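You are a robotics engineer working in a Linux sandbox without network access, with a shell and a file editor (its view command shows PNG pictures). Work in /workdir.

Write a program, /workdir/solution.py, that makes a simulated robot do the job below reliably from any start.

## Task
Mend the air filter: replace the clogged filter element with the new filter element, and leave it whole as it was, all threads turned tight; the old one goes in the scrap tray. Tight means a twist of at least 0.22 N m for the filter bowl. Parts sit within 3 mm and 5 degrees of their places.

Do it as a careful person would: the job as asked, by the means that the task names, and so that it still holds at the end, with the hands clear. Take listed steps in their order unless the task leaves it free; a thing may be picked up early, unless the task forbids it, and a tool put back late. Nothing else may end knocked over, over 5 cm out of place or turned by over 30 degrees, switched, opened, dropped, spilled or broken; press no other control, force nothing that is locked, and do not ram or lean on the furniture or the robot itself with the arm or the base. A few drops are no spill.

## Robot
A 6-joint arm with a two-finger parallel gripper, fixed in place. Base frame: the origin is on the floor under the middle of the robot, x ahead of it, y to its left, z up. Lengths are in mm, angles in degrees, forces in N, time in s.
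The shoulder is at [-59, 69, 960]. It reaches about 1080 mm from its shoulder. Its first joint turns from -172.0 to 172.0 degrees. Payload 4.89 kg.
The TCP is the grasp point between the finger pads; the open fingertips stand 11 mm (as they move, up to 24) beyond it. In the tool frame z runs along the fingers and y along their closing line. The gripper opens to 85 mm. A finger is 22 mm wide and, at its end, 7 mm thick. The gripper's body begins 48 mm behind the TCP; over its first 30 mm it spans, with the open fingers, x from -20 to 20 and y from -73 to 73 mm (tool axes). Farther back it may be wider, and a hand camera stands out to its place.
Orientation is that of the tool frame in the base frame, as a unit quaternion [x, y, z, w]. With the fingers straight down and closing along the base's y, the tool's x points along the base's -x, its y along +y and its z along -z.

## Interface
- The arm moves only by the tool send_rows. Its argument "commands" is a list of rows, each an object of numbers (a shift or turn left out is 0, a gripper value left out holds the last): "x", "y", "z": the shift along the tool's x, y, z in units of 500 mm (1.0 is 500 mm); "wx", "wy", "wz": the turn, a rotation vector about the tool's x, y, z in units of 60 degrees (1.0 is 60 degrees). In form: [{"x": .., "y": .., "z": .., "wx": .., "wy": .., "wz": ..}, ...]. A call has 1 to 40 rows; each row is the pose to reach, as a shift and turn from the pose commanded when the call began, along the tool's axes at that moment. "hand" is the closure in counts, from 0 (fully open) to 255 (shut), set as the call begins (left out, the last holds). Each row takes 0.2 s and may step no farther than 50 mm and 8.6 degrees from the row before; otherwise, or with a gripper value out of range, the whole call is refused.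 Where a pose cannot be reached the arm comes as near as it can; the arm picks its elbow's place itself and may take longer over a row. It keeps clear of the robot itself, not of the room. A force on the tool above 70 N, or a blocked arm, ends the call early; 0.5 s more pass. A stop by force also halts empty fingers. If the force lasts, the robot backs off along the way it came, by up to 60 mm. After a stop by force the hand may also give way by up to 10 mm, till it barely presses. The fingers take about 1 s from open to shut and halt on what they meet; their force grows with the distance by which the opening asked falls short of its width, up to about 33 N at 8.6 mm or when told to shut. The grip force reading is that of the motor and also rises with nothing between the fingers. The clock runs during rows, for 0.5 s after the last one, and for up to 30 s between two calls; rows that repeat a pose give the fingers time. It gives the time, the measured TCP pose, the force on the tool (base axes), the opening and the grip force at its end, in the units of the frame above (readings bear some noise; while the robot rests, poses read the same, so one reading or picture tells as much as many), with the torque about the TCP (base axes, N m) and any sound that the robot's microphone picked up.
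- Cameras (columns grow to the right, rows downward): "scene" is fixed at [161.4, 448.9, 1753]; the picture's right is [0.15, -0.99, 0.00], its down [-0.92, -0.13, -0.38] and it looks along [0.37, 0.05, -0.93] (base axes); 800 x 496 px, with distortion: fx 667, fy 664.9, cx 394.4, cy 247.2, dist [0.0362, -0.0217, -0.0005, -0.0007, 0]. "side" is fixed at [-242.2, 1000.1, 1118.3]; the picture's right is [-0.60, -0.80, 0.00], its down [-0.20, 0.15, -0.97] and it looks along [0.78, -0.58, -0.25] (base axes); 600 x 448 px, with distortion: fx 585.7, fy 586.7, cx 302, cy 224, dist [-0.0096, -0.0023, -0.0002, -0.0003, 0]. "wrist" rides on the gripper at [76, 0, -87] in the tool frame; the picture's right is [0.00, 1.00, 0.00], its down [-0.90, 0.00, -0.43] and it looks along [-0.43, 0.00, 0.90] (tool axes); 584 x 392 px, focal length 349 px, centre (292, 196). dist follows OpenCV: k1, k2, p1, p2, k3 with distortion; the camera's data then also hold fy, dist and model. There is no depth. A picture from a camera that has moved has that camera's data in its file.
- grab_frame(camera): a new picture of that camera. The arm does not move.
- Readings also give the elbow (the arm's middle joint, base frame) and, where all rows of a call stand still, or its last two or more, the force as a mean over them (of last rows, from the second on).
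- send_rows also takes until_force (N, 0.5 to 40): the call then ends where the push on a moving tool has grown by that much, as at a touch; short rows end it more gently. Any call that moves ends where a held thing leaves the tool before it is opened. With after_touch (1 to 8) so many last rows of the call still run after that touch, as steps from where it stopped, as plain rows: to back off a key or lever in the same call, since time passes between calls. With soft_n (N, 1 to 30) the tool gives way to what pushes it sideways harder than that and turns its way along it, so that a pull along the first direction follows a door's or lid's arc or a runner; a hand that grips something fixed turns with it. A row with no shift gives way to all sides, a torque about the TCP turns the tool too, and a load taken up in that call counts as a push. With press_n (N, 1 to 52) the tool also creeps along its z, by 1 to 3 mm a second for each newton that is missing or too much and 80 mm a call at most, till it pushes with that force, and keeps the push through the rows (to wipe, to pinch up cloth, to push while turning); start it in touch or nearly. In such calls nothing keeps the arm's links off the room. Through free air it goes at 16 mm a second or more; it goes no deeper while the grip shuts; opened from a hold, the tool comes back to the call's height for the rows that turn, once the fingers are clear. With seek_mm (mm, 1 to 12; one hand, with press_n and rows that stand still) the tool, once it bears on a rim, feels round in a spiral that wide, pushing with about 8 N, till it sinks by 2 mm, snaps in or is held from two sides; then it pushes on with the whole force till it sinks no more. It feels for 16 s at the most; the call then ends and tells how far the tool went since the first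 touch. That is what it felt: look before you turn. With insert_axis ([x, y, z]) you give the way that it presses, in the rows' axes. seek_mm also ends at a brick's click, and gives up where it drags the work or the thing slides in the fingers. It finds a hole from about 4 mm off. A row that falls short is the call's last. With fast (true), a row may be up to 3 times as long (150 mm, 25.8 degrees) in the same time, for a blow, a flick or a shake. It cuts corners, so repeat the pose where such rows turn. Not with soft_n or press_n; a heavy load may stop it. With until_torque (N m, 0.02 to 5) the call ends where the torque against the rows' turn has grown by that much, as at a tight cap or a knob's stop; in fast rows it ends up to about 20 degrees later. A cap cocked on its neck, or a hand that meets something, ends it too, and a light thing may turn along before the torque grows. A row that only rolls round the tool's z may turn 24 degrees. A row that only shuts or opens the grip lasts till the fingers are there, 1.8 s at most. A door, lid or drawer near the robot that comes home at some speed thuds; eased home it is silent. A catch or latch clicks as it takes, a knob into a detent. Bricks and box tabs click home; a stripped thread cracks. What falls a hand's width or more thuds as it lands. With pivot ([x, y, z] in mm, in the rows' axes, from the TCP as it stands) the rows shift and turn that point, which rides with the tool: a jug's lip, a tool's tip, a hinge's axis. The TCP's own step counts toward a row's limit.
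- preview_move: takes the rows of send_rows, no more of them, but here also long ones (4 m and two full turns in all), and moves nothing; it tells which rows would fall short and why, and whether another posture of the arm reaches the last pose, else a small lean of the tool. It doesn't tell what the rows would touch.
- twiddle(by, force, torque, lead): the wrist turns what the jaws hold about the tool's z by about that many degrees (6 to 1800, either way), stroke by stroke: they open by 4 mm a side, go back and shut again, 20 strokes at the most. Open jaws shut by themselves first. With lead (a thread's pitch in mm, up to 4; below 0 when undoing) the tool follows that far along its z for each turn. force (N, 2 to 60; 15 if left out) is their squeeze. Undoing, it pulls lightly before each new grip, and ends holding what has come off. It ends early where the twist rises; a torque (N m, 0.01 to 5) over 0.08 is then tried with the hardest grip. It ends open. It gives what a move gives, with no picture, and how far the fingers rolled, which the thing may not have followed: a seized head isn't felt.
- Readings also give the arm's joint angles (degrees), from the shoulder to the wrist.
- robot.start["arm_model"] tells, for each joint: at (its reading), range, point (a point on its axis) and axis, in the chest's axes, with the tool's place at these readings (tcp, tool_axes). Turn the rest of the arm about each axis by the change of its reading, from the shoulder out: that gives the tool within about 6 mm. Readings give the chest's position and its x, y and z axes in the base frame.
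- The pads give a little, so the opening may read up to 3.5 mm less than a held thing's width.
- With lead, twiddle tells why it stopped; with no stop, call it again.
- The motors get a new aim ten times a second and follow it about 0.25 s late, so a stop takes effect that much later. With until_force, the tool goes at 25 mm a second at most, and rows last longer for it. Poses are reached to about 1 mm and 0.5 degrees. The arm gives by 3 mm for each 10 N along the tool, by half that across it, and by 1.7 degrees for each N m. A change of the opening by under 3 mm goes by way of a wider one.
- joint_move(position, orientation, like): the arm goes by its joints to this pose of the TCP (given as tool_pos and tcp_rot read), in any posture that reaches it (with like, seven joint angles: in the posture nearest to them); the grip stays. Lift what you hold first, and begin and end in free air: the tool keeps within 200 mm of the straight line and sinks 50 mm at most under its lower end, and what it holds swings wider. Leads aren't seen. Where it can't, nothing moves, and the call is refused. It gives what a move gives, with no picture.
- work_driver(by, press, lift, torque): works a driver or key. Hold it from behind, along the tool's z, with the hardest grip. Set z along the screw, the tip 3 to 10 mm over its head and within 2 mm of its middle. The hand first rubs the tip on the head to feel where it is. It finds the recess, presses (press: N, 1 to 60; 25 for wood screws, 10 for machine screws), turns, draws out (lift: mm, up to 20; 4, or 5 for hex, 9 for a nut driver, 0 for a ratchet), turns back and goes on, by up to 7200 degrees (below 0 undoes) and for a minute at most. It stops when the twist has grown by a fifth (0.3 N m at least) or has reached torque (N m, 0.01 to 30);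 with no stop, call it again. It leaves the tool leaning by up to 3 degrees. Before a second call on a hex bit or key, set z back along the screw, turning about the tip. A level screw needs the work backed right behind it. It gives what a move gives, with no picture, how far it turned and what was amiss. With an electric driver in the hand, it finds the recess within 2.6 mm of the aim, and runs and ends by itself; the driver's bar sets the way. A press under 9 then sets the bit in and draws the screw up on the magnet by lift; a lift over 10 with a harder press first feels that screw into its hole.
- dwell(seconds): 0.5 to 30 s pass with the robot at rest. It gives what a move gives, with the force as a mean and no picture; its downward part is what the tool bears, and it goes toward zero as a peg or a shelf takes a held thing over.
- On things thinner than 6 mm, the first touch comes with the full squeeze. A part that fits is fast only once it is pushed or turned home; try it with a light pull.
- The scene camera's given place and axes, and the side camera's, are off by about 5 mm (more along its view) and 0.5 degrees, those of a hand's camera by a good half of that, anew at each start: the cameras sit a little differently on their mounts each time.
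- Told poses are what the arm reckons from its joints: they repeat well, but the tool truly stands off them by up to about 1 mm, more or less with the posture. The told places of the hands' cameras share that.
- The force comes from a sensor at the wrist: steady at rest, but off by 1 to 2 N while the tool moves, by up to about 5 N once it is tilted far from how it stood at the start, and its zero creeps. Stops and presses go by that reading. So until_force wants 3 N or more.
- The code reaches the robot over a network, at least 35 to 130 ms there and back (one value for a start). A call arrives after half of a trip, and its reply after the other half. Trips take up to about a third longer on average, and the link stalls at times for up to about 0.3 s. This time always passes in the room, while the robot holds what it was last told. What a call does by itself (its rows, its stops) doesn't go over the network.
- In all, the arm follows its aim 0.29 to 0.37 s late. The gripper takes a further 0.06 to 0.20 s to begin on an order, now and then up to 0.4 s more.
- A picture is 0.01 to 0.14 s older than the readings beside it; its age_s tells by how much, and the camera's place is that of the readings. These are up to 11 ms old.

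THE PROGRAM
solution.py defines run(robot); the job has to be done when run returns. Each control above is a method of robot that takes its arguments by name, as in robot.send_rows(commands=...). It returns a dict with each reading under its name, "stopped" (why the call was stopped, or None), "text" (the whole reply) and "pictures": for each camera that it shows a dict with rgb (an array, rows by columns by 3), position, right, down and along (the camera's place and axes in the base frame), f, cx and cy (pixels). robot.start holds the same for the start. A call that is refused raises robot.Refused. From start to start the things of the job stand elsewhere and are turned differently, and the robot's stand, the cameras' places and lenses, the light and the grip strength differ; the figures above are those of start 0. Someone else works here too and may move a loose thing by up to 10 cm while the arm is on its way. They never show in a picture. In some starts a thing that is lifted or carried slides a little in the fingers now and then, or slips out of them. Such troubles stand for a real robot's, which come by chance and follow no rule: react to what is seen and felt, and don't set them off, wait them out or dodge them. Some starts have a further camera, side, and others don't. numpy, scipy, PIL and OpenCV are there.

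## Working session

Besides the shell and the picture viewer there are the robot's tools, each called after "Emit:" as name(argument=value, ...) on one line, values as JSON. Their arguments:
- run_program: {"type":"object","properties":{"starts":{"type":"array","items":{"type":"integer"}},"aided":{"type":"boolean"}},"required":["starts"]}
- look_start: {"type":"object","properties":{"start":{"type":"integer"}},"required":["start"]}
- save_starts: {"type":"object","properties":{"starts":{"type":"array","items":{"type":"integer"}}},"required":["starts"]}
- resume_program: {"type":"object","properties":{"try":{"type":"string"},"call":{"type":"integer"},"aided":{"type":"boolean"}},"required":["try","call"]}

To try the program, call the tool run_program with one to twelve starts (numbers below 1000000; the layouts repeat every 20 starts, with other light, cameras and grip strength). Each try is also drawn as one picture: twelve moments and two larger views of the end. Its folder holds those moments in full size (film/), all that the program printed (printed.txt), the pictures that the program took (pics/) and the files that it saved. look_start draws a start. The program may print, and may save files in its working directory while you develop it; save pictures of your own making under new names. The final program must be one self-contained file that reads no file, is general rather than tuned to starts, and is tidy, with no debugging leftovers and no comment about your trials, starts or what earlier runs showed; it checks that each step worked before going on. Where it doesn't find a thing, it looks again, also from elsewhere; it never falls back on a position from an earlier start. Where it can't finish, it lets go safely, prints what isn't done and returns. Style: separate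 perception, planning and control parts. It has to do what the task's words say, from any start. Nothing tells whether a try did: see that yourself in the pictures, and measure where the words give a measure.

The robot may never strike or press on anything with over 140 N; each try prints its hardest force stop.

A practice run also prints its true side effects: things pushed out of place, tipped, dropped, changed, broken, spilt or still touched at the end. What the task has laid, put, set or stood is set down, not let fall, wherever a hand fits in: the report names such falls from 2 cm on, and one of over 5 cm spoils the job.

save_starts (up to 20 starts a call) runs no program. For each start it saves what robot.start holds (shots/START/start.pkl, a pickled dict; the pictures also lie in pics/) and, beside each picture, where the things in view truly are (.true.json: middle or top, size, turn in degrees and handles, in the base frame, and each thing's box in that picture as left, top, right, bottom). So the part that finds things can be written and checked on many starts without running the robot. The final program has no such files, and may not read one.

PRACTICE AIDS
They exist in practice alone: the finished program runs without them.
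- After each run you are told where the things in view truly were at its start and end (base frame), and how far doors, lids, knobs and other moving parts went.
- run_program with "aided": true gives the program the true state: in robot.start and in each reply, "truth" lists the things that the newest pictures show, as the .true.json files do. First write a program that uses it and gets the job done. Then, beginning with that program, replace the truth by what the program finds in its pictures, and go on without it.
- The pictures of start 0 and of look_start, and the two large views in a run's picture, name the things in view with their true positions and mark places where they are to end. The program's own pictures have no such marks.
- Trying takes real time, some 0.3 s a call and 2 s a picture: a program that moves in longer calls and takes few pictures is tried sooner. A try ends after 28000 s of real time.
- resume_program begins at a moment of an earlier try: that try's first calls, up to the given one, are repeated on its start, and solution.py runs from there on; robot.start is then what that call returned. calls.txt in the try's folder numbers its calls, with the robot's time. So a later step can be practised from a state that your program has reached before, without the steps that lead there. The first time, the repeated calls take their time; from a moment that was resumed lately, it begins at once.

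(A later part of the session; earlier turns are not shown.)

Emit:
run_program(starts=[0,3,4,6,7,8,9], aided=true)

```text
start 0: the program ran to its end; ended at 318 s after 161 calls; force stops 0; side effects: none; picture: runs/009_start0/film.png
truly, at the start (base frame, mm): new filter element middle [622.0, 714.0, 764.0], turned -21.0 degrees; filter bowl middle [540.0, 555.0, 847.0], turned -90.0 degrees; clogged filter element middle [540.0, 555.0, 830.0], turned -90.0 degrees; scrap tray top [465.0, 720.0, 744.0], turned -90.0 degrees
truly, at the end (base frame, mm): new filter element middle [540.0, 555.0, 830.0], turned -22.0 degrees; filter bowl middle [540.0, 555.0, 847.0], turned -174.0 degrees; clogged filter element middle [465.0, 720.0, 764.0], turned -75.0 degrees; scrap tray top [465.0, 720.0, 744.0], turned -90.0 degrees; filter stand middle [540.0, 555.0, 792.0], turned -90.0 degrees; scrap tray middle [465.0, 720.0, 750.0], turned -90.0 degrees; spares tray middle [592.0, 728.0, 750.0], turned -91.0 degrees; leaflet middle [845.0, 443.0, 873.0], turned -74.0 degrees
 0), 'filterb': ([540.0, 555.0, 853.0], 0), 'cloggedf': ([465.0, 720.0, 764.0], 0), 'scrapt': ([465.0, 720.0, 750.0], 0), 'filters': ([540.0, 555.0, 792.0], 0), 'sparest': ([592.0, 728.0, 750.0], 0)}
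do: t=232.1 p=[539.3, 554.5, 861.1] yaw=39.3 F=[-2.9, -4.1, 0.4] T=[-0.06, 0.07, 0.08] w=48.6 ff=32.1 stop=None []
do: t=236.6 p=[539.5, 555.0, 860.5] yaw=-100.9 F=[-2.5, -1.2, 0.9] T=[-0.06, 0.36, 0.08] w=48.6 ff=32.3 stop=None []
do: t=255.5 p=[538.7, 553.9, 860.0] yaw=39.7 F=[-2.6, -5.0, 3.2] T=[-0.04, 0.12, 0.07] w=48.3 ff=31.9 stop=None []
do: t=260.0 p=[539.7, 555.5, 859.1] yaw=-100.9 F=[0.9, -0.4, 3.3] T=[-0.05, 0.12, 0.06] w=48.3 ff=32.2 stop=None []
do: t=279.2 p=[539.0, 554.3, 858.5] yaw=39.5 F=[-1.7, -3.6, 1.5] T=[-0.04, 0.15, 0.08] w=47.9 ff=32.4 stop=None []
do: t=283.7 p=[539.6, 555.4, 857.7] yaw=-100.9 F=[-1.9, -0.2, 1.2] T=[-0.17, 0.44, 0.07] w=47.9 ff=32.8 stop=None []
do: t=304.3 p=[538.9, 554.3, 856.8] yaw=39.2 F=[-2.3, -4.0, 3.3] T=[-0.07, 0.1, 0.02] w=48.6 ff=32.5 stop=None []
  !: t=308.1 p=[539.1, 555.2, 856.3] yaw=-41.2 F=[0.7, -0.2, 2.1] T=[-0.05, 0.13, -0.14] w=48.6 ff=32.5 stop=stopped in row 12: the torque grew by the amount asked; the commanded pose is now the measured one ['stopped in row 12: the torque grew by the amount asked; the commanded pose is now the measured one']
do: t=308.1 p=[539.1, 555.2, 856.3] yaw=-41.2 F=[0.7, -0.2, 2.1] T=[-0.05, 0.13, -0.14] w=48.6 ff=32.5 stop=stopped in row 12: the torque grew by the amount asked; the commanded pose is now the measured one ['stopped in row 12: the torque grew by the amount asked; the commanded pose is now the measured one']
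tight: t=309.2 p=[539.1, 555.2, 856.3] yaw=-43.4 F=[0.8, -0.3, 0.8] T=[0.01, 0.08, 0.25] w=48.6 ff=32.2 stop=None []
tight: t=310.4 p=[539.2, 555.2, 856.3] yaw=-46.5 F=[1.6, 0.2, 0.6] T=[-0.05, 0.17, 0.26] w=48.6 ff=32.2 stop=None []
tight: t=311.5 p=[539.2, 555.3, 856.3] yaw=-49.3 F=[1.2, -0.1, 0.6] T=[-0.03, 0.13, 0.32] w=48.6 ff=32.7 stop=None []
tight: t=312.6 p=[539.2, 555.3, 856.3] yaw=-52.2 F=[0.6, 1.3, 0.8] T=[-0.21, 0.04, 0.34] w=48.6 ff=32.2 stop=None []
tight: t=313.7 p=[539.2, 555.3, 856.3] yaw=-55.4 F=[0.8, 1.0, 1.1] T=[-0.17, 0.07, 0.41] w=48.6 ff=33.0 stop=None []
end t 317.6 tcp [538.9, 555.4, 936.3] w 84.7 ff 0.0 {'newf': ([540.0, 555.0, 830.0], 0), 'filterb': ([540.0, 555.0, 847.0], 0), 'cloggedf': ([465.0, 720.0, 764.0], 0), 'scrapt': ([465.0, 720.0, 750.0], 0), 'filters': ([540.0, 555.0, 792.0], 0), 'sparest': ([592.0, 728.0, 750.0], 0)}

start 3: the program ran to its end; ended at 311 s after 166 calls; force stops 0; side effects: none; picture: runs/009_start3/film.png
truly, at the start (base frame, mm): new filter element middle [543.0, 622.0, 764.0], turned 96.0 degrees; filter bowl middle [390.0, 505.0, 847.0], turned -90.0 degrees; clogged filter element middle [390.0, 505.0, 830.0], turned -90.0 degrees; scrap tray top [315.0, 670.0, 744.0], turned -90.0 degrees; filter stand middle [390.0, 505.0, 792.0], turned -90.0 degrees; scrap tray middle [315.0, 670.0, 750.0], turned -90.0 degrees
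truly, at the end (base frame, mm): new filter element middle [390.0, 505.0, 830.0], turned 96.0 degrees; filter bowl middle [390.0, 505.0, 847.0], turned -176.0 degrees; clogged filter element middle [315.0, 670.0, 764.0], turned -77.0 degrees; scrap tray top [315.0, 670.0, 744.0], turned -90.0 degrees; filter stand middle [390.0, 505.0, 792.0], turned -90.0 degrees; spares tray middle [513.0, 580.0, 750.0], turned -89.0 degrees; scrap tray middle [315.0, 670.0, 750.0], turned -90.0 degrees; leaflet middle [727.0, 418.0, 873.0], turned -102.0 degrees
90.2, 504.6, 861.6] yaw=46.8 F=[1.3, -0.3, 0.3] T=[0.03, 0.18, 0.03] w=48.9 ff=33.2 stop=None []
do: t=230.3 p=[390.0, 504.3, 860.6] yaw=-93.5 F=[1.4, -3.1, 1.0] T=[-0.13, 0.0, 0.05] w=48.9 ff=33.1 stop=None []
do: t=249.9 p=[390.2, 504.8, 859.5] yaw=46.9 F=[1.1, 0.5, 0.9] T=[-0.07, 0.16, 0.0] w=47.6 ff=32.9 stop=None []
do: t=254.4 p=[389.9, 504.2, 858.7] yaw=-93.2 F=[2.1, -2.2, 1.0] T=[-0.06, 0.2, 0.03] w=47.6 ff=33.0 stop=None []
do: t=273.3 p=[389.6, 503.9, 858.2] yaw=47.0 F=[-2.3, -4.9, 2.2] T=[-0.35, 0.24, 0.03] w=48.4 ff=33.3 stop=None []
do: t=277.8 p=[389.8, 505.3, 857.3] yaw=-93.4 F=[1.2, -0.2, 0.2] T=[0.01, 0.11, 0.02] w=48.4 ff=32.6 stop=None []
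do: t=296.7 p=[389.6, 504.2, 856.7] yaw=47.0 F=[-0.1, -4.4, 3.9] T=[-0.07, 0.4, 0.04] w=48.9 ff=32.8 stop=None []
  !: t=299.7 p=[389.2, 505.1, 856.4] yaw=-35.7 F=[0.6, 0.7, 0.7] T=[-0.1, 0.13, -0.22] w=48.9 ff=32.9 stop=stopped in row 13: the torque grew by the amount asked; the commanded pose is now the measured one ['stopped in row 13: the torque grew by the amount asked; the commanded pose is now the measured one']
do: t=299.7 p=[389.2, 505.1, 856.4] yaw=-35.7 F=[0.6, 0.7, 0.7] T=[-0.1, 0.13, -0.22] w=48.9 ff=32.9 stop=stopped in row 13: the torque grew by the amount asked; the commanded pose is now the measured one ['stopped in row 13: the torque grew by the amount asked; the commanded pose is now the measured one']
tight: t=300.8 p=[389.2, 505.1, 856.4] yaw=-37.4 F=[0.7, -0.2, 1.0] T=[0.03, 0.09, 0.23] w=48.9 ff=32.8 stop=None []
tight: t=301.9 p=[389.2, 505.2, 856.4] yaw=-40.2 F=[1.3, -0.2, 0.5] T=[0.02, 0.17, 0.28] w=48.9 ff=33.0 stop=None []
tight: t=303.0 p=[389.3, 505.2, 856.4] yaw=-43.4 F=[1.0, -0.1, 0.8] T=[0.03, 0.1, 0.33] w=48.9 ff=33.1 stop=None []
tight: t=304.1 p=[389.3, 505.2, 856.3] yaw=-46.4 F=[1.6, -0.3, 0.9] T=[0.06, 0.19, 0.37] w=48.9 ff=32.9 stop=None []
tight: t=305.2 p=[389.3, 505.2, 856.3] yaw=-49.2 F=[1.2, -0.5, 0.5] T=[0.08, 0.13, 0.38] w=48.9 ff=32.9 stop=None []
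tight: t=306.3 p=[389.3, 505.3, 856.3] yaw=-52.1 F=[0.9, 0.2, -0.1] T=[-0.02, 0.11, 0.38] w=48.9 ff=33.2 stop=None []
tight: t=307.4 p=[389.3, 505.7, 856.2] yaw=-54.7 F=[0.3, 1.6, 0.5] T=[-0.03, 0.16, 0.72] w=48.9 ff=33.0 stop=None []
end t 311.2 tcp [389.2, 505.2, 936.3] w 84.8 ff 0.1 {'newf': ([390.0, 505.0, 830.0], 0), 'filterb': ([390.0, 505.0, 847.0], 0), 'cloggedf': ([315.0, 670.0, 764.0], 0), 'scrapt': ([315.0, 670.0, 750.0], 0), 'filters': ([390.0, 505.0, 792.0], 0), 'sparest': ([513.0, 580.0, 750.0], 0)}

start 4: the program ran to its end; ended at 300 s after 164 calls; force stops 0; side effects: none; picture: runs/009_start4/film.png
truly, at the start (base frame, mm): new filter element middle [459.0, 656.0, 764.0], turned -53.0 degrees; filter bowl middle [390.0, 505.0, 847.0], turned -90.0 degrees; clogged filter element middle [390.0, 505.0, 830.0], turned -90.0 degrees; scrap tray top [315.0, 670.0, 744.0], turned -90.0 degrees; scrap tray middle [315.0, 670.0, 750.0], turned -90.0 degrees; filter stand middle [390.0, 505.0, 792.0], turned -90.0 degrees
truly, at the end (base frame, mm): new filter element middle [390.0, 505.0, 830.0], turned -53.0 degrees; filter bowl middle [390.0, 505.0, 847.0], turned -179.0 degrees; clogged filter element middle [315.0, 670.0, 764.0], turned -68.0 degrees; scrap tray top [315.0, 670.0, 744.0], turned -90.0 degrees; filter stand middle [390.0, 505.0, 792.0], turned -90.0 degrees; scrap tray middle [315.0, 670.0, 750.0], turned -90.0 degrees; spares tray middle [473.0, 672.0, 750.0], turned -82.0 degrees; leaflet middle [746.0, 436.0, 873.0], turned -100.0 degrees
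60.7] yaw=46.5 F=[4.0, 0.9, -0.1] T=[-0.05, 0.24, 0.05] w=48.8 ff=44.0 stop=None []
do: t=222.2 p=[390.0, 504.6, 859.8] yaw=-93.2 F=[0.4, -3.2, 0.2] T=[0.01, 0.02, 0.04] w=48.8 ff=44.0 stop=None []
do: t=240.9 p=[390.3, 505.1, 859.6] yaw=46.7 F=[0.6, 1.0, -0.3] T=[-0.31, 0.0, -0.01] w=48.0 ff=43.7 stop=None []
do: t=245.3 p=[390.0, 504.7, 858.7] yaw=-93.2 F=[-0.3, -0.2, 0.0] T=[0.02, -0.03, 0.0] w=48.0 ff=43.9 stop=None []
do: t=262.7 p=[390.1, 505.0, 858.2] yaw=46.9 F=[0.3, -0.2, -0.2] T=[0.02, 0.05, 0.02] w=48.8 ff=43.3 stop=None []
do: t=267.1 p=[390.1, 504.8, 857.5] yaw=-93.2 F=[0.1, -0.6, -0.2] T=[0.02, 0.05, -0.04] w=48.8 ff=43.1 stop=None []
do: t=285.9 p=[390.3, 505.3, 856.8] yaw=47.1 F=[0.3, -0.1, -0.6] T=[0.0, 0.04, -0.02] w=48.8 ff=43.8 stop=None []
  !: t=288.8 p=[390.5, 504.8, 856.4] yaw=-34.1 F=[0.1, -0.1, -0.5] T=[0.0, 0.05, -0.21] w=48.8 ff=44.3 stop=stopped in row 12: the torque grew by the amount asked; the commanded pose is now the measured one ['stopped in row 12: the torque grew by the amount asked; the commanded pose is now the measured one']
do: t=288.8 p=[390.5, 504.8, 856.4] yaw=-34.1 F=[0.1, -0.1, -0.5] T=[0.0, 0.05, -0.21] w=48.8 ff=44.3 stop=stopped in row 12: the torque grew by the amount asked; the commanded pose is now the measured one ['stopped in row 12: the torque grew by the amount asked; the commanded pose is now the measured one']
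tight: t=289.8 p=[390.4, 504.8, 856.4] yaw=-36.4 F=[0.2, -0.1, -0.4] T=[-0.01, 0.03, 0.2] w=48.8 ff=43.5 stop=None []
tight: t=290.9 p=[390.3, 504.6, 856.2] yaw=-39.4 F=[0.0, -0.2, -0.3] T=[0.0, 0.01, 0.24] w=48.8 ff=43.8 stop=None []
tight: t=291.9 p=[390.3, 504.6, 856.2] yaw=-42.1 F=[-0.1, 0.1, -0.3] T=[-0.04, 0.0, 0.29] w=48.8 ff=44.1 stop=None []
tight: t=292.9 p=[390.3, 504.6, 856.2] yaw=-45.2 F=[0.3, -0.2, -0.3] T=[-0.01, 0.06, 0.34] w=48.8 ff=43.9 stop=None []
tight: t=293.9 p=[390.3, 504.6, 856.2] yaw=-48.0 F=[0.3, -0.4, -0.3] T=[0.01, 0.05, 0.36] w=48.8 ff=44.0 stop=None []
tight: t=295.0 p=[390.3, 504.6, 856.2] yaw=-51.1 F=[0.1, -0.3, -0.3] T=[-0.02, 0.03, 0.38] w=48.8 ff=44.0 stop=None []
tight: t=296.0 p=[390.3, 504.6, 856.2] yaw=-53.6 F=[0.1, -0.5, -0.2] T=[0.0, 0.02, 0.62] w=48.8 ff=43.0 stop=None []
end t 299.7 tcp [390.1, 504.3, 936.2] w 85.2 ff 0.0 {'newf': ([390.0, 505.0, 830.0], 0), 'filterb': ([390.0, 505.0, 847.0], 0), 'cloggedf': ([315.0, 670.0, 764.0], 0), 'scrapt': ([315.0, 670.0, 750.0], 0), 'filters': ([390.0, 505.0, 792.0], 0), 'sparest': ([473.0, 672.0, 750.0], 0)}

start 6: the program ran to its end; ended at 326 s after 166 calls; force stops 0; side effects: none; picture: runs/009_start6/film.png
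truly, at the start (base frame, mm): new filter element middle [639.0, 626.0, 764.0], turned 81.0 degrees; filter bowl middle [540.0, 505.0, 847.0], turned -90.0 degrees; clogged filter element middle [540.0, 505.0, 830.0], turned -90.0 degrees; scrap tray top [465.0, 670.0, 744.0], turned -90.0 degrees
truly, at the end (base frame, mm): new filter element middle [541.0, 505.0, 830.0], turned 82.0 degrees; filter bowl middle [540.0, 505.0, 847.0], turned -174.0 degrees; clogged filter element middle [466.0, 670.0, 764.0], turned -77.0 degrees; scrap tray top [465.0, 670.0, 744.0], turned -90.0 degrees; filter stand middle [540.0, 505.0, 792.0], turned -90.0 degrees; scrap tray middle [465.0, 670.0, 750.0], turned -90.0 degrees; spares tray middle [629.0, 668.0, 750.0], turned -92.0 degrees; leaflet middle [825.0, 405.0, 873.0], turned -98.0 degrees
 far along as the tool got"]
bowl2_on t 220.8 tcp [539.6, 505.6, 866.5] w 85.2 ff 0.0 {'newf': ([541.0, 505.0, 830.0], 0), 'filterb': ([540.0, 505.0, 853.0], 0), 'cloggedf': ([466.0, 670.0, 764.0], 0), 'scrapt': ([465.0, 670.0, 750.0], 0), 'filters': ([540.0, 505.0, 792.0], 0), 'sparest': ([629.0, 668.0, 750.0], 0)}
do: t=237.4 p=[539.6, 505.3, 861.4] yaw=36.4 F=[-3.4, 1.5, 1.1] T=[-0.03, -0.08, 0.06] w=48.8 ff=24.6 stop=None []
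do: t=241.9 p=[539.7, 505.4, 860.9] yaw=-103.6 F=[-1.6, 4.3, 1.1] T=[0.02, 0.01, 0.06] w=48.8 ff=24.2 stop=None []
do: t=262.2 p=[539.3, 505.3, 859.9] yaw=36.4 F=[-0.5, -0.7, 4.7] T=[0.13, -0.02, 0.06] w=48.4 ff=26.1 stop=None []
do: t=266.8 p=[539.7, 506.0, 859.3] yaw=-103.5 F=[1.8, 2.4, 3.2] T=[0.07, 0.08, 0.05] w=48.4 ff=25.1 stop=None []
do: t=288.4 p=[539.7, 505.3, 857.6] yaw=36.5 F=[-0.3, 0.3, 1.2] T=[-0.02, -0.03, 0.05] w=48.0 ff=25.4 stop=None []
do: t=293.0 p=[539.8, 505.6, 856.8] yaw=-103.8 F=[-3.0, 1.3, 1.3] T=[0.03, -0.04, 0.07] w=48.0 ff=25.4 stop=None []
do: t=313.9 p=[539.1, 505.1, 857.5] yaw=36.7 F=[-3.0, -0.1, 4.5] T=[0.11, -0.04, 0.06] w=48.8 ff=25.5 stop=None []
  !: t=316.9 p=[539.4, 505.8, 856.9] yaw=-46.3 F=[-0.5, 0.0, 2.3] T=[0.03, -0.03, -0.19] w=48.8 ff=25.3 stop=stopped in row 13: the torque grew by the amount asked; the commanded pose is now the measured one ['stopped in row 13: the torque grew by the amount asked; the commanded pose is now the measured one']
do: t=316.9 p=[539.4, 505.8, 856.9] yaw=-46.3 F=[-0.5, 0.0, 2.3] T=[0.03, -0.03, -0.19] w=48.8 ff=25.3 stop=stopped in row 13: the torque grew by the amount asked; the commanded pose is now the measured one ['stopped in row 13: the torque grew by the amount asked; the commanded pose is now the measured one']
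tight: t=318.1 p=[539.4, 505.8, 856.9] yaw=-48.0 F=[-0.6, 0.2, 1.7] T=[-0.03, -0.1, 0.26] w=48.8 ff=25.2 stop=None []
tight: t=319.2 p=[539.4, 505.8, 856.9] yaw=-51.3 F=[-0.3, 0.0, 0.9] T=[-0.01, -0.07, 0.3] w=48.8 ff=25.1 stop=None []
tight: t=320.4 p=[539.4, 505.9, 856.9] yaw=-54.0 F=[-0.4, -0.5, 0.6] T=[0.06, -0.09, 0.35] w=48.8 ff=25.1 stop=None []
tight: t=321.5 p=[539.4, 505.9, 856.9] yaw=-57.0 F=[0.1, 0.1, 1.1] T=[-0.02, -0.02, 0.4] w=48.8 ff=25.5 stop=None []
end t 325.4 tcp [539.6, 506.0, 936.7] w 85.2 ff 0.1 {'newf': ([541.0, 505.0, 830.0], 0), 'filterb': ([540.0, 505.0, 847.0], 0), 'cloggedf': ([466.0, 670.0, 764.0], 0), 'scrapt': ([465.0, 670.0, 750.0], 0), 'filters': ([540.0, 505.0, 792.0], 0), 'sparest': ([629.0, 668.0, 750.0], 0)}

start 7: the program ran to its end; ended at 312 s after 161 calls; force stops 0; side effects: none; picture: runs/009_start7/film.png
truly, at the start (base frame, mm): new filter element middle [475.0, 579.0, 764.0], turned -37.0 degrees; filter bowl middle [440.0, 405.0, 847.0], turned -90.0 degrees; clogged filter element middle [440.0, 405.0, 830.0], turned -90.0 degrees; scrap tray top [365.0, 570.0, 744.0], turned -90.0 degrees; red filter middle [596.0, -20.0, 753.0], turned -90.0 degrees; extension tube middle [670.0, -20.0, 756.0], turned -90.0 degrees; camera lens middle [744.0, -20.0, 789.0], turned -90.0 degrees; optics holder middle [670.0, -20.0, 745.0], turned -90.0 degrees; camera body middle [580.0, -135.0, 766.0], turned -90.0 degrees; leaflet middle [727.0, 279.0, 873.0], turned -83.0 degrees; lock ring middle [720.0, -135.0, 746.0], turned -90.0 degrees
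truly, at the end (base frame, mm): new filter element middle [440.0, 405.0, 830.0], turned -37.0 degrees; filter bowl middle [440.0, 405.0, 847.0], turned -176.0 degrees; clogged filter element middle [365.0, 569.0, 764.0], turned -75.0 degrees; scrap tray top [365.0, 570.0, 744.0], turned -90.0 degrees; filter stand middle [440.0, 405.0, 792.0], turned -90.0 degrees; spares tray middle [502.0, 571.0, 750.0], turned -93.0 degrees; scrap tray middle [365.0, 570.0, 750.0], turned -90.0 degrees; leaflet middle [727.0, 279.0, 873.0], turned -83.0 degrees
'filterb': ([440.0, 405.0, 853.0], 0), 'cloggedf': ([365.0, 569.0, 764.0], 0), 'scrapt': ([365.0, 570.0, 750.0], 0), 'filters': ([440.0, 405.0, 792.0], 0), 'sparest': ([502.0, 571.0, 750.0], 0)}
do: t=227.8 p=[439.8, 405.1, 861.9] yaw=36.8 F=[-0.9, 0.3, 2.5] T=[-0.04, -0.1, 0.06] w=48.8 ff=40.9 stop=None []
do: t=232.3 p=[440.2, 405.6, 861.1] yaw=-103.3 F=[0.0, 0.7, 3.4] T=[-0.05, 0.04, 0.06] w=48.8 ff=41.3 stop=None []
do: t=251.8 p=[439.9, 405.3, 859.7] yaw=36.5 F=[-0.5, 0.6, -0.3] T=[-0.06, -0.04, 0.02] w=48.5 ff=41.2 stop=None []
do: t=256.3 p=[440.1, 405.4, 858.6] yaw=-103.0 F=[-0.3, 0.6, 0.3] T=[-0.09, -0.04, 0.04] w=48.5 ff=39.6 stop=None []
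do: t=276.2 p=[439.7, 405.1, 858.5] yaw=37.1 F=[-0.5, 1.0, 0.3] T=[-0.11, -0.03, 0.02] w=47.9 ff=40.1 stop=None []
do: t=280.7 p=[440.3, 405.6, 857.8] yaw=-103.2 F=[-0.7, 0.4, 0.7] T=[0.0, -0.09, 0.03] w=47.9 ff=40.4 stop=None []
do: t=299.6 p=[440.2, 405.1, 857.0] yaw=36.8 F=[-3.6, 3.3, 2.6] T=[-0.12, -0.04, 0.04] w=48.8 ff=40.9 stop=None []
  !: t=302.6 p=[440.1, 405.2, 856.6] yaw=-44.9 F=[-0.7, 1.6, 0.4] T=[-0.06, 0.01, -0.19] w=48.8 ff=40.8 stop=stopped in row 13: the torque grew by the amount asked; the commanded pose is now the measured one ['stopped in row 13: the torque grew by the amount asked; the commanded pose is now the measured one']
do: t=302.6 p=[440.1, 405.2, 856.6] yaw=-44.9 F=[-0.7, 1.6, 0.4] T=[-0.06, 0.01, -0.19] w=48.8 ff=40.8 stop=stopped in row 13: the torque grew by the amount asked; the commanded pose is now the measured one ['stopped in row 13: the torque grew by the amount asked; the commanded pose is now the measured one']
tight: t=303.7 p=[440.1, 405.2, 856.6] yaw=-46.9 F=[-0.4, 0.6, 0.0] T=[-0.06, -0.06, 0.24] w=48.8 ff=41.6 stop=None []
tight: t=304.8 p=[440.1, 405.2, 856.6] yaw=-49.8 F=[-0.1, 0.7, -0.1] T=[-0.12, 0.0, 0.28] w=48.8 ff=40.8 stop=None []
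tight: t=305.9 p=[440.1, 405.2, 856.6] yaw=-52.9 F=[-0.1, 0.5, 0.0] T=[-0.1, -0.03, 0.33] w=48.8 ff=41.4 stop=None []
tight: t=307.0 p=[440.1, 405.2, 856.6] yaw=-55.7 F=[-0.2, 0.4, 0.0] T=[-0.07, -0.04, 0.34] w=48.8 ff=41.9 stop=None []
tight: t=308.1 p=[440.1, 405.2, 856.5] yaw=-58.8 F=[-0.2, 0.1, 0.5] T=[-0.06, -0.03, 0.42] w=48.8 ff=41.3 stop=None []
end t 311.9 tcp [440.0, 405.4, 936.7] w 85.1 ff 0.0 {'newf': ([440.0, 405.0, 830.0], 0), 'filterb': ([440.0, 405.0, 847.0], 0), 'cloggedf': ([365.0, 569.0, 764.0], 0), 'scrapt': ([365.0, 570.0, 750.0], 0), 'filters': ([440.0, 405.0, 792.0], 0), 'sparest': ([502.0, 571.0, 750.0], 0)}

start 8: the program ran to its end; ended at 317 s after 165 calls; force stops 0; side effects: none; picture: runs/009_start8/film.png
truly, at the start (base frame, mm): new filter element middle [602.0, 637.0, 764.0], turned 152.0 degrees; filter bowl middle [540.0, 455.0, 847.0], turned -90.0 degrees; clogged filter element middle [540.0, 455.0, 830.0], turned -90.0 degrees; scrap tray top [465.0, 620.0, 744.0], turned -90.0 degrees; scrap tray middle [465.0, 620.0, 750.0], turned -90.0 degrees
truly, at the end (base frame, mm): new filter element middle [540.0, 456.0, 830.0], turned 152.0 degrees; filter bowl middle [540.0, 455.0, 847.0], turned -175.0 degrees; clogged filter element middle [465.0, 620.0, 764.0], turned -77.0 degrees; scrap tray top [465.0, 620.0, 744.0], turned -90.0 degrees; filter stand middle [540.0, 455.0, 792.0], turned -90.0 degrees; scrap tray middle [465.0, 620.0, 750.0], turned -90.0 degrees; spares tray middle [634.0, 624.0, 750.0], turned -86.0 degrees; leaflet middle [902.0, 438.0, 873.0], turned -89.0 degrees
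ow's line, as far along as the tool got"]
bowl2_on t 215.9 tcp [540.0, 455.4, 861.8] w 85.1 ff 0.1 {'newf': ([540.0, 456.0, 830.0], 0), 'filterb': ([540.0, 455.0, 853.0], 0), 'cloggedf': ([465.0, 620.0, 764.0], 0), 'scrapt': ([465.0, 620.0, 750.0], 0), 'filters': ([540.0, 455.0, 792.0], 0), 'sparest': ([634.0, 624.0, 750.0], 0)}
do: t=231.7 p=[539.8, 455.5, 862.0] yaw=33.5 F=[-0.2, 0.1, 3.0] T=[0.02, 0.03, 0.06] w=48.8 ff=41.7 stop=None []
do: t=236.2 p=[540.0, 455.2, 861.0] yaw=-106.3 F=[0.6, 0.1, 2.9] T=[0.04, 0.31, 0.05] w=48.8 ff=42.0 stop=None []
do: t=255.0 p=[540.2, 455.7, 859.6] yaw=33.7 F=[4.5, 3.1, 0.5] T=[0.02, 0.1, 0.06] w=48.8 ff=42.1 stop=None []
do: t=259.4 p=[539.7, 454.5, 859.0] yaw=-106.4 F=[0.0, 0.4, -0.2] T=[-0.06, 0.04, 0.03] w=48.8 ff=41.4 stop=None []
do: t=280.6 p=[539.7, 454.9, 857.7] yaw=33.4 F=[-0.4, 0.1, 0.1] T=[-0.02, -0.05, 0.06] w=47.6 ff=40.7 stop=None []
do: t=285.1 p=[540.0, 455.4, 856.8] yaw=-106.5 F=[0.3, 0.7, 0.3] T=[-0.08, 0.04, 0.02] w=47.6 ff=41.4 stop=None []
do: t=305.2 p=[539.7, 455.1, 857.4] yaw=33.2 F=[-3.5, -0.3, 3.6] T=[-0.01, -0.04, 0.06] w=48.8 ff=41.5 stop=None []
  !: t=308.3 p=[539.7, 455.5, 857.0] yaw=-50.6 F=[0.1, 0.3, 0.9] T=[-0.05, 0.0, -0.21] w=48.8 ff=40.9 stop=stopped in row 13: the torque grew by the amount asked; the commanded pose is now the measured one ['stopped in row 13: the torque grew by the amount asked; the commanded pose is now the measured one']
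do: t=308.3 p=[539.7, 455.5, 857.0] yaw=-50.6 F=[0.1, 0.3, 0.9] T=[-0.05, 0.0, -0.21] w=48.8 ff=40.9 stop=stopped in row 13: the torque grew by the amount asked; the commanded pose is now the measured one ['stopped in row 13: the torque grew by the amount asked; the commanded pose is now the measured one']
tight: t=309.4 p=[539.7, 455.6, 857.0] yaw=-52.7 F=[0.1, -0.1, 0.3] T=[0.01, -0.01, 0.27] w=48.8 ff=41.3 stop=None []
tight: t=310.5 p=[539.7, 455.6, 856.9] yaw=-55.5 F=[0.0, 0.1, -0.3] T=[-0.04, -0.03, 0.31] w=48.8 ff=40.9 stop=None []
tight: t=311.6 p=[539.8, 455.6, 856.9] yaw=-58.7 F=[0.2, -0.2, 0.2] T=[0.0, 0.0, 0.35] w=48.8 ff=41.4 stop=None []
tight: t=312.7 p=[539.8, 455.6, 856.9] yaw=-61.6 F=[0.1, -0.3, -0.4] T=[0.0, 0.0, 0.41] w=48.8 ff=41.0 stop=None []
end t 316.5 tcp [539.7, 455.4, 937.0] w 85.1 ff 0.0 {'newf': ([540.0, 456.0, 830.0], 0), 'filterb': ([540.0, 455.0, 847.0], 0), 'cloggedf': ([465.0, 620.0, 764.0], 0), 'scrapt': ([465.0, 620.0, 750.0], 0), 'filters': ([540.0, 455.0, 792.0], 0), 'sparest': ([634.0, 624.0, 750.0], 0)}

start 9: the program ran to its end; ended at 316 s after 165 calls; force stops 0; side effects: none; picture: runs/009_start9/film.png
truly, at the start (base frame, mm): new filter element middle [504.0, 716.0, 764.0], turned -23.0 degrees; filter bowl middle [440.0, 505.0, 847.0], turned -90.0 degrees; clogged filter element middle [440.0, 505.0, 830.0], turned -90.0 degrees; scrap tray top [365.0, 670.0, 744.0], turned -90.0 degrees; filter stand middle [440.0, 505.0, 792.0], turned -90.0 degrees; scrap tray middle [365.0, 670.0, 750.0], turned -90.0 degrees; spares tray middle [489.0, 676.0, 750.0], turned -95.0 degrees; leaflet middle [711.0, 411.0, 873.0], turned -102.0 degrees
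truly, at the end (base frame, mm): new filter element middle [440.0, 505.0, 830.0], turned -22.0 degrees; filter bowl middle [440.0, 505.0, 847.0], turned -176.0 degrees; clogged filter element middle [366.0, 670.0, 764.0], turned -78.0 degrees; scrap tray top [365.0, 670.0, 744.0], turned -90.0 degrees; filter stand middle [440.0, 505.0, 792.0], turned -90.0 degrees; spares tray middle [489.0, 676.0, 750.0], turned -95.0 degrees; scrap tray middle [365.0, 670.0, 750.0], turned -90.0 degrees; leaflet middle [711.0, 411.0, 873.0], turned -102.0 degrees
'filterb': ([440.0, 505.0, 853.0], 0), 'cloggedf': ([366.0, 670.0, 764.0], 0), 'scrapt': ([365.0, 670.0, 750.0], 0), 'filters': ([440.0, 505.0, 792.0], 0), 'sparest': ([489.0, 676.0, 750.0], 0)}
do: t=232.2 p=[439.7, 505.5, 861.3] yaw=43.2 F=[-2.8, 2.2, 0.6] T=[-0.03, -0.11, 0.06] w=48.8 ff=32.1 stop=None []
do: t=236.8 p=[439.6, 505.5, 860.5] yaw=-97.1 F=[-2.5, 2.3, 2.0] T=[0.2, -0.06, 0.04] w=48.8 ff=32.5 stop=None []
do: t=256.2 p=[439.1, 505.3, 859.2] yaw=42.6 F=[-4.0, -2.3, 0.1] T=[0.29, -0.05, 0.03] w=47.5 ff=32.8 stop=None []
do: t=260.7 p=[439.6, 506.3, 858.5] yaw=-96.8 F=[-0.6, 2.2, -0.2] T=[0.23, 0.35, 0.03] w=47.5 ff=32.0 stop=None []
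do: t=280.2 p=[439.4, 505.3, 859.2] yaw=43.0 F=[-2.5, 3.6, 2.5] T=[-0.03, -0.15, 0.04] w=48.5 ff=32.0 stop=None []
do: t=284.7 p=[439.7, 506.0, 858.9] yaw=-96.9 F=[-1.9, 2.9, 1.7] T=[0.15, 0.02, 0.03] w=48.5 ff=31.7 stop=None []
do: t=303.2 p=[439.4, 505.3, 856.8] yaw=43.2 F=[-0.6, -0.2, -0.4] T=[0.17, 0.01, 0.04] w=48.8 ff=32.3 stop=None []
  !: t=306.3 p=[439.3, 505.5, 856.3] yaw=-40.0 F=[-1.0, 0.5, 0.1] T=[0.01, -0.04, -0.22] w=48.8 ff=32.4 stop=stopped in row 13: the torque grew by the amount asked; the commanded pose is now the measured one ['stopped in row 13: the torque grew by the amount asked; the commanded pose is now the measured one']
do: t=306.3 p=[439.3, 505.5, 856.3] yaw=-40.0 F=[-1.0, 0.5, 0.1] T=[0.01, -0.04, -0.22] w=48.8 ff=32.4 stop=stopped in row 13: the torque grew by the amount asked; the commanded pose is now the measured one ['stopped in row 13: the torque grew by the amount asked; the commanded pose is now the measured one']
tight: t=307.4 p=[439.3, 505.5, 856.3] yaw=-41.8 F=[0.0, -0.6, -0.1] T=[0.06, -0.01, 0.24] w=48.8 ff=32.2 stop=None []
tight: t=308.5 p=[439.3, 505.6, 856.3] yaw=-44.7 F=[-0.5, -0.3, -0.3] T=[0.03, -0.07, 0.28] w=48.8 ff=32.1 stop=None []
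tight: t=309.6 p=[439.3, 505.6, 856.3] yaw=-47.8 F=[-0.3, -0.5, -0.7] T=[0.06, -0.05, 0.32] w=48.8 ff=32.2 stop=None []
tight: t=310.8 p=[439.4, 505.5, 856.3] yaw=-50.7 F=[-0.6, 0.3, 0.0] T=[-0.06, -0.08, 0.38] w=48.8 ff=32.1 stop=None []
tight: t=311.9 p=[439.5, 505.5, 856.3] yaw=-53.5 F=[-1.3, 0.8, 0.0] T=[-0.12, -0.17, 0.39] w=48.8 ff=32.3 stop=None []
end t 315.8 tcp [439.2, 505.5, 936.6] w 84.8 ff 0.1 {'newf': ([440.0, 505.0, 830.0], 0), 'filterb': ([440.0, 505.0, 847.0], 0), 'cloggedf': ([366.0, 670.0, 764.0], 0), 'scrapt': ([365.0, 670.0, 750.0], 0), 'filters': ([440.0, 505.0, 792.0], 0), 'sparest': ([489.0, 676.0, 750.0], 0)}
```

```bash
cd /workdir; cat > dev/events.py <<'E'
import sys,pickle,numpy as np
from scipy.spatial.transform import Rotation as Rot
for d in sys.argv[1:]:
    L=pickle.load(open(d+'/log.pkl','rb')); print('==',d,len(L),L[-1]['tag'])
    prev={}; 
    for l in L:
        R=Rot.from_quat(l['rot']); tag=l['tag']
        held={'bow':'filter bowl','old':'clogged filter element','new':'new filter element'}.get(tag[:3]) if l['w']<55 and tag.split('_')[-1] in('grip','lifted','carried','low','over','in') else None
        for t in l['truth']:
            n=t['name']
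            if 'centre' not in t or n not in ('filter bowl','clogged filter element','new filter element','scrap tray','filter stand','spares tray'): continue
            c=np.array(t['centre'])
            if n==held:
                o=R.inv().apply(c-l['pos']); k=('h',n)
                if tag.endswith('grip') or (tag=='bowl_lifted'): prev[k]=o
                if k in prev and (np.linalg.norm(o-prev[k])>1.8 or t['tilt']>1): print('   inhand',tag,n,np.round(prev[k],1),'->',np.round(o,1),'tilt',t['tilt'],'w',l['w'])
                prev[k]=o; prev[n]=None
            else:
                if prev.get(n) is not None and np.linalg.norm(c-prev[n])>2.5 or t['tilt']>1: print('   moved',tag,n,prev.get(n),'->',c,'tilt',t['tilt'])
                prev[n]=c
E
python dev/events.py runs/008* runs/009*; grep -H heard runs/00[89]*/printed.txt | cut -c1-60
```

```text
== runs/008_start14 38 end
   moved end filter bowl [ 605. -440.  853.] -> [ 605. -440.  847.] tilt 0
== runs/008_start2 38 end
   inhand bowl2_carried filter bowl [-0.   0.3  8.9] -> [-0.3 -0.6 17.9] tilt 0 w 48.2
   moved end filter bowl [490. 505. 853.] -> [490. 505. 847.] tilt 0
== runs/008_start5 38 end
   inhand bowl2_carried filter bowl [-0.   0.6  9.8] -> [-1.8  1.1 19.3] tilt 0 w 48.5
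   moved end filter bowl [540. 555. 853.] -> [540. 555. 847.] tilt 0
== runs/009_start0 38 end
   inhand bowl_carried filter bowl [ 0.2 -0.1 11.3] -> [-2.1  0.1 10.7] tilt 0 w 47.9
   moved end filter bowl [540. 555. 853.] -> [540. 555. 847.] tilt 0
== runs/009_start3 38 end
   moved end filter bowl [390. 505. 853.] -> [390. 505. 847.] tilt 0
== runs/009_start4 38 end
   moved end filter bowl [390. 505. 853.] -> [390. 505. 847.] tilt 0
== runs/009_start6 39 end
   moved new_hover new filter element [639. 626. 764.] -> [621. 689. 764.] tilt 0
   inhand bowl2_carried filter bowl [ 0.4 -0.6  8.6] -> [-0.  -0.6 13.3] tilt 0 w 48.4
   moved end filter bowl [540. 505. 853.] -> [540. 505. 847.] tilt 0
== runs/009_start7 38 end
   moved end filter bowl [440. 405. 853.] -> [440. 405. 847.] tilt 0
== runs/009_start8 38 end
   moved end filter bowl [540. 455. 853.] -> [540. 455. 847.] tilt 0
== runs/009_start9 38 end
   moved end filter bowl [440. 505. 853.] -> [440. 505. 847.] tilt 0
```

```bash
cd /workdir; (cat dev/base.py; echo "
import builtins
_f=open('trace.txt','w')
def print(*a,**k): builtins.print(*a,file=_f,flush=True)
"; cat dev/p6.py) > solution.py
```

```text
(no output)
```

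Emit:
run_program(starts=[1,10,11,12,13,15,16,17,18,19], aided=true)

```text
start 1: the program ran to its end; ended at 308 s after 163 calls; force stops 0; side effects: none; picture: runs/010_start1/film.png
truly, at the start (base frame, mm): new filter element middle [524.0, 676.0, 764.0], turned 151.0 degrees; filter bowl middle [440.0, 505.0, 847.0], turned -90.0 degrees; clogged filter element middle [440.0, 505.0, 830.0], turned -90.0 degrees; scrap tray top [365.0, 670.0, 744.0], turned -90.0 degrees; filter stand middle [440.0, 505.0, 792.0], turned -90.0 degrees; spares tray middle [556.0, 664.0, 750.0], turned -79.0 degrees; scrap tray middle [365.0, 670.0, 750.0], turned -90.0 degrees; leaflet middle [813.0, 486.0, 873.0], turned -74.0 degrees; red filter middle [596.0, 80.0, 753.0], turned -90.0 degrees
truly, at the end (base frame, mm): new filter element middle [440.0, 505.0, 830.0], turned 151.0 degrees; filter bowl middle [440.0, 505.0, 847.0], turned -171.0 degrees; clogged filter element middle [365.0, 670.0, 764.0], turned -77.0 degrees; scrap tray top [365.0, 670.0, 744.0], turned -90.0 degrees; filter stand middle [440.0, 505.0, 792.0], turned -90.0 degrees; scrap tray middle [365.0, 670.0, 750.0], turned -90.0 degrees; spares tray middle [556.0, 664.0, 750.0], turned -79.0 degrees; leaflet middle [813.0, 486.0, 873.0], turned -74.0 degrees

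start 10: the program ran to its end; ended at 321 s after 166 calls; force stops 0; side effects: none; picture: runs/010_start10/film.png
truly, at the start (base frame, mm): new filter element middle [496.0, 636.0, 764.0], turned -7.0 degrees; filter bowl middle [440.0, 505.0, 847.0], turned -90.0 degrees; clogged filter element middle [440.0, 505.0, 830.0], turned -90.0 degrees; scrap tray top [365.0, 670.0, 744.0], turned -90.0 degrees; filter stand middle [440.0, 505.0, 792.0], turned -90.0 degrees; leaflet middle [785.0, 433.0, 873.0], turned -103.0 degrees; red filter middle [596.0, 80.0, 753.0], turned -90.0 degrees; extension tube middle [670.0, 80.0, 756.0], turned -90.0 degrees; optics holder middle [670.0, 80.0, 745.0], turned -90.0 degrees; camera lens middle [744.0, 80.0, 789.0], turned -90.0 degrees; spares tray middle [504.0, 665.0, 750.0], turned -80.0 degrees; camera body middle [580.0, -35.0, 766.0], turned -90.0 degrees
truly, at the end (base frame, mm): new filter element middle [440.0, 505.0, 830.0], turned -7.0 degrees; filter bowl middle [440.0, 505.0, 847.0], turned -169.0 degrees; clogged filter element middle [365.0, 670.0, 764.0], turned -77.0 degrees; scrap tray top [365.0, 670.0, 744.0], turned -90.0 degrees; filter stand middle [440.0, 505.0, 792.0], turned -90.0 degrees; spares tray middle [504.0, 665.0, 750.0], turned -80.0 degrees; scrap tray middle [365.0, 670.0, 750.0], turned -90.0 degrees; leaflet middle [785.0, 433.0, 873.0], turned -103.0 degrees

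start 11: the program ran to its end; ended at 317 s after 164 calls; force stops 0; side effects: none; picture: runs/010_start11/film.png
truly, at the start (base frame, mm): new filter element middle [506.0, 687.0, 764.0], turned 78.0 degrees; filter bowl middle [390.0, 505.0, 847.0], turned -90.0 degrees; clogged filter element middle [390.0, 505.0, 830.0], turned -90.0 degrees; scrap tray top [315.0, 670.0, 744.0], turned -90.0 degrees; red filter middle [546.0, 80.0, 753.0], turned -90.0 degrees; extension tube middle [620.0, 80.0, 756.0], turned -90.0 degrees; camera lens middle [694.0, 80.0, 789.0], turned -90.0 degrees; optics holder middle [620.0, 80.0, 745.0], turned -90.0 degrees; camera body middle [530.0, -35.0, 766.0], turned -90.0 degrees; lock ring middle [670.0, -35.0, 746.0], turned -90.0 degrees; leaflet middle [693.0, 464.0, 873.0], turned -93.0 degrees
truly, at the end (base frame, mm): new filter element middle [390.0, 505.0, 830.0], turned 78.0 degrees; filter bowl middle [390.0, 505.0, 847.0], turned -177.0 degrees; clogged filter element middle [316.0, 670.0, 764.0], turned -78.0 degrees; scrap tray top [315.0, 670.0, 744.0], turned -90.0 degrees; filter stand middle [390.0, 505.0, 792.0], turned -90.0 degrees; spares tray middle [482.0, 657.0, 750.0], turned -90.0 degrees; scrap tray middle [315.0, 670.0, 750.0], turned -90.0 degrees; leaflet middle [693.0, 464.0, 873.0], turned -93.0 degrees

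start 12: the program ran to its end; ended at 316 s after 162 calls; force stops 0; side effects: none; picture: runs/010_start12/film.png
truly, at the start (base frame, mm): new filter element middle [490.0, 632.0, 764.0], turned 73.0 degrees; filter bowl middle [440.0, 455.0, 847.0], turned -90.0 degrees; clogged filter element middle [440.0, 455.0, 830.0], turned -90.0 degrees; scrap tray top [390.0, 599.0, 744.0], turned -90.0 degrees; filter stand middle [440.0, 455.0, 792.0], turned -90.0 degrees; scrap tray middle [390.0, 599.0, 750.0], turned -90.0 degrees; spares tray middle [512.0, 611.0, 750.0], turned -87.0 degrees; leaflet middle [703.0, 448.0, 873.0], turned -98.0 degrees
truly, at the end (base frame, mm): new filter element middle [440.0, 455.0, 830.0], turned 71.0 degrees; filter bowl middle [440.0, 455.0, 847.0], turned -172.0 degrees; clogged filter element middle [389.0, 598.0, 764.0], turned -76.0 degrees; scrap tray top [390.0, 599.0, 744.0], turned -90.0 degrees; filter stand middle [440.0, 455.0, 792.0], turned -90.0 degrees; scrap tray middle [390.0, 599.0, 750.0], turned -90.0 degrees; spares tray middle [512.0, 611.0, 750.0], turned -87.0 degrees; leaflet middle [703.0, 448.0, 873.0], turned -98.0 degrees

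start 13: the program ran to its end; ended at 318 s after 162 calls; force stops 0; side effects: none; picture: runs/010_start13/film.png
truly, at the start (base frame, mm): new filter element middle [492.0, 662.0, 764.0], turned -138.0 degrees; filter bowl middle [440.0, 555.0, 847.0], turned -90.0 degrees; clogged filter element middle [440.0, 555.0, 830.0], turned -90.0 degrees; scrap tray top [365.0, 720.0, 744.0], turned -90.0 degrees; filter stand middle [440.0, 555.0, 792.0], turned -90.0 degrees; red filter middle [596.0, 130.0, 753.0], turned -90.0 degrees; leaflet middle [740.0, 468.0, 873.0], turned -73.0 degrees
truly, at the end (base frame, mm): new filter element middle [440.0, 555.0, 830.0], turned -138.0 degrees; filter bowl middle [440.0, 555.0, 847.0], turned -174.0 degrees; clogged filter element middle [365.0, 720.0, 764.0], turned -78.0 degrees; scrap tray top [365.0, 720.0, 744.0], turned -90.0 degrees; filter stand middle [440.0, 555.0, 792.0], turned -90.0 degrees; spares tray middle [485.0, 703.0, 750.0], turned -93.0 degrees; scrap tray middle [365.0, 720.0, 750.0], turned -90.0 degrees; leaflet middle [740.0, 468.0, 873.0], turned -73.0 degrees

start 15: the program ran to its end; ended at 315 s after 166 calls; force stops 0; side effects: none; picture: runs/010_start15/film.png
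truly, at the start (base frame, mm): new filter element middle [621.0, 615.0, 764.0], turned -51.0 degrees; filter bowl middle [540.0, 455.0, 847.0], turned -90.0 degrees; clogged filter element middle [540.0, 455.0, 830.0], turned -90.0 degrees; scrap tray top [465.0, 620.0, 744.0], turned -90.0 degrees; filter stand middle [540.0, 455.0, 792.0], turned -90.0 degrees
truly, at the end (base frame, mm): new filter element middle [540.0, 455.0, 830.0], turned -55.0 degrees; filter bowl middle [540.0, 455.0, 847.0], turned -176.0 degrees; clogged filter element middle [466.0, 621.0, 764.0], turned -76.0 degrees; scrap tray top [465.0, 620.0, 744.0], turned -90.0 degrees; filter stand middle [540.0, 455.0, 792.0], turned -90.0 degrees; scrap tray middle [465.0, 620.0, 750.0], turned -90.0 degrees; spares tray middle [646.0, 606.0, 750.0], turned -95.0 degrees; leaflet middle [888.0, 361.0, 873.0], turned -73.0 degrees

start 16: the program ran to its end; ended at 304 s after 166 calls; force stops 0; side effects: none; picture: runs/010_start16/film.png
truly, at the start (base frame, mm): new filter element middle [684.0, -531.0, 764.0], turned -179.0 degrees; filter bowl middle [605.0, -440.0, 847.0], turned 180.0 degrees; clogged filter element middle [605.0, -440.0, 830.0], turned -180.0 degrees; scrap tray top [770.0, -365.0, 744.0], turned -180.0 degrees; red filter middle [180.0, -596.0, 753.0], turned 180.0 degrees; camera body middle [65.0, -580.0, 766.0], turned 180.0 degrees; extension tube middle [180.0, -670.0, 756.0], turned 180.0 degrees; optics holder middle [180.0, -670.0, 745.0], turned 180.0 degrees; camera lens middle [180.0, -744.0, 789.0], turned 180.0 degrees
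truly, at the end (base frame, mm): new filter element middle [605.0, -440.0, 830.0], turned -177.0 degrees; filter bowl middle [605.0, -440.0, 847.0], turned 94.0 degrees; clogged filter element middle [770.0, -365.0, 764.0], turned -168.0 degrees; scrap tray top [770.0, -365.0, 744.0], turned 180.0 degrees; filter stand middle [605.0, -440.0, 792.0], turned -180.0 degrees; spares tray middle [671.0, -563.0, 750.0], turned -179.0 degrees; scrap tray middle [770.0, -365.0, 750.0], turned 180.0 degrees; leaflet middle [509.0, -773.0, 873.0], turned 167.0 degrees

start 17: the program ran to its end; ended at 322 s after 162 calls; force stops 0; side effects: none; picture: runs/010_start17/film.png
truly, at the start (base frame, mm): new filter element middle [534.0, 683.0, 764.0], turned -150.0 degrees; filter bowl middle [490.0, 505.0, 847.0], turned -90.0 degrees; clogged filter element middle [490.0, 505.0, 830.0], turned -90.0 degrees; scrap tray top [415.0, 670.0, 744.0], turned -90.0 degrees; red filter middle [646.0, 80.0, 753.0], turned -90.0 degrees; extension tube middle [720.0, 80.0, 756.0], turned -90.0 degrees; camera body middle [630.0, -35.0, 766.0], turned -90.0 degrees; optics holder middle [720.0, 80.0, 745.0], turned -90.0 degrees; filter stand middle [490.0, 505.0, 792.0], turned -90.0 degrees; camera lens middle [794.0, 80.0, 789.0], turned -90.0 degrees; leaflet middle [794.0, 412.0, 873.0], turned -105.0 degrees
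truly, at the end (base frame, mm): new filter element middle [490.0, 505.0, 830.0], turned -150.0 degrees; filter bowl middle [490.0, 505.0, 847.0], turned -174.0 degrees; clogged filter element middle [416.0, 670.0, 764.0], turned -74.0 degrees; scrap tray top [415.0, 670.0, 744.0], turned -90.0 degrees; filter stand middle [490.0, 505.0, 792.0], turned -90.0 degrees; spares tray middle [564.0, 658.0, 750.0], turned -79.0 degrees; scrap tray middle [415.0, 670.0, 750.0], turned -90.0 degrees; leaflet middle [794.0, 412.0, 873.0], turned -105.0 degrees

start 18: the program ran to its end; ended at 315 s after 163 calls; force stops 0; side effects: none; picture: runs/010_start18/film.png
truly, at the start (base frame, mm): new filter element middle [449.0, 688.0, 764.0], turned 57.0 degrees; filter bowl middle [390.0, 555.0, 847.0], turned -90.0 degrees; clogged filter element middle [390.0, 555.0, 830.0], turned -90.0 degrees; scrap tray top [315.0, 720.0, 744.0], turned -90.0 degrees; filter stand middle [390.0, 555.0, 792.0], turned -90.0 degrees; scrap tray middle [315.0, 720.0, 750.0], turned -90.0 degrees
truly, at the end (base frame, mm): new filter element middle [390.0, 555.0, 830.0], turned 57.0 degrees; filter bowl middle [390.0, 555.0, 847.0], turned -174.0 degrees; clogged filter element middle [316.0, 720.0, 764.0], turned -79.0 degrees; scrap tray top [315.0, 720.0, 744.0], turned -90.0 degrees; filter stand middle [390.0, 555.0, 792.0], turned -90.0 degrees; scrap tray middle [315.0, 720.0, 750.0], turned -90.0 degrees; spares tray middle [480.0, 720.0, 750.0], turned -96.0 degrees; leaflet middle [665.0, 440.0, 873.0], turned -90.0 degrees

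start 19: the program ran to its end; ended at 315 s after 162 calls; force stops 0; side effects: none; picture: runs/010_start19/film.png
truly, at the start (base frame, mm): new filter element middle [427.0, 689.0, 764.0], turned 3.0 degrees; filter bowl middle [390.0, 505.0, 847.0], turned -90.0 degrees; clogged filter element middle [390.0, 505.0, 830.0], turned -90.0 degrees; scrap tray top [315.0, 670.0, 744.0], turned -90.0 degrees; filter stand middle [390.0, 505.0, 792.0], turned -90.0 degrees; leaflet middle [686.0, 432.0, 873.0], turned -78.0 degrees; spares tray middle [452.0, 660.0, 750.0], turned -87.0 degrees; scrap tray middle [315.0, 670.0, 750.0], turned -90.0 degrees; red filter middle [546.0, 80.0, 753.0], turned -90.0 degrees
truly, at the end (base frame, mm): new filter element middle [390.0, 505.0, 830.0], turned 3.0 degrees; filter bowl middle [390.0, 505.0, 847.0], turned -175.0 degrees; clogged filter element middle [315.0, 669.0, 764.0], turned -77.0 degrees; scrap tray top [315.0, 670.0, 744.0], turned -90.0 degrees; filter stand middle [390.0, 505.0, 792.0], turned -90.0 degrees; spares tray middle [452.0, 660.0, 750.0], turned -87.0 degrees; scrap tray middle [315.0, 670.0, 750.0], turned -90.0 degrees; leaflet middle [686.0, 432.0, 873.0], turned -78.0 degrees
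```

```bash
cd /workdir; python dev/events.py runs/010* | grep -v "moved end filter bowl"; grep -H heard runs/010*/trace.txt | cut -c1-60
```

```text
== runs/010_start1 38 end
== runs/010_start10 38 end
== runs/010_start11 38 end
   inhand bowl_carried filter bowl [ 0.6  0.9 10.6] -> [ 2.2 -0.5  9.8] tilt 0 w 48.9
== runs/010_start12 38 end
   inhand old_lifted clogged filter element [ 0.1 -0.4 10.1] -> [-0.4 -0.4 13. ] tilt 1 w 29.3
   inhand new_carried new filter element [ 0.  -0.2 23.3] -> [-0.6  0.5 18.7] tilt 0 w 28.8
== runs/010_start13 38 end
== runs/010_start15 39 end
   moved new_hover new filter element [621. 615. 764.] -> [654. 584. 764.] tilt 0
== runs/010_start16 38 end
== runs/010_start17 38 end
== runs/010_start18 38 end
== runs/010_start19 38 end
```

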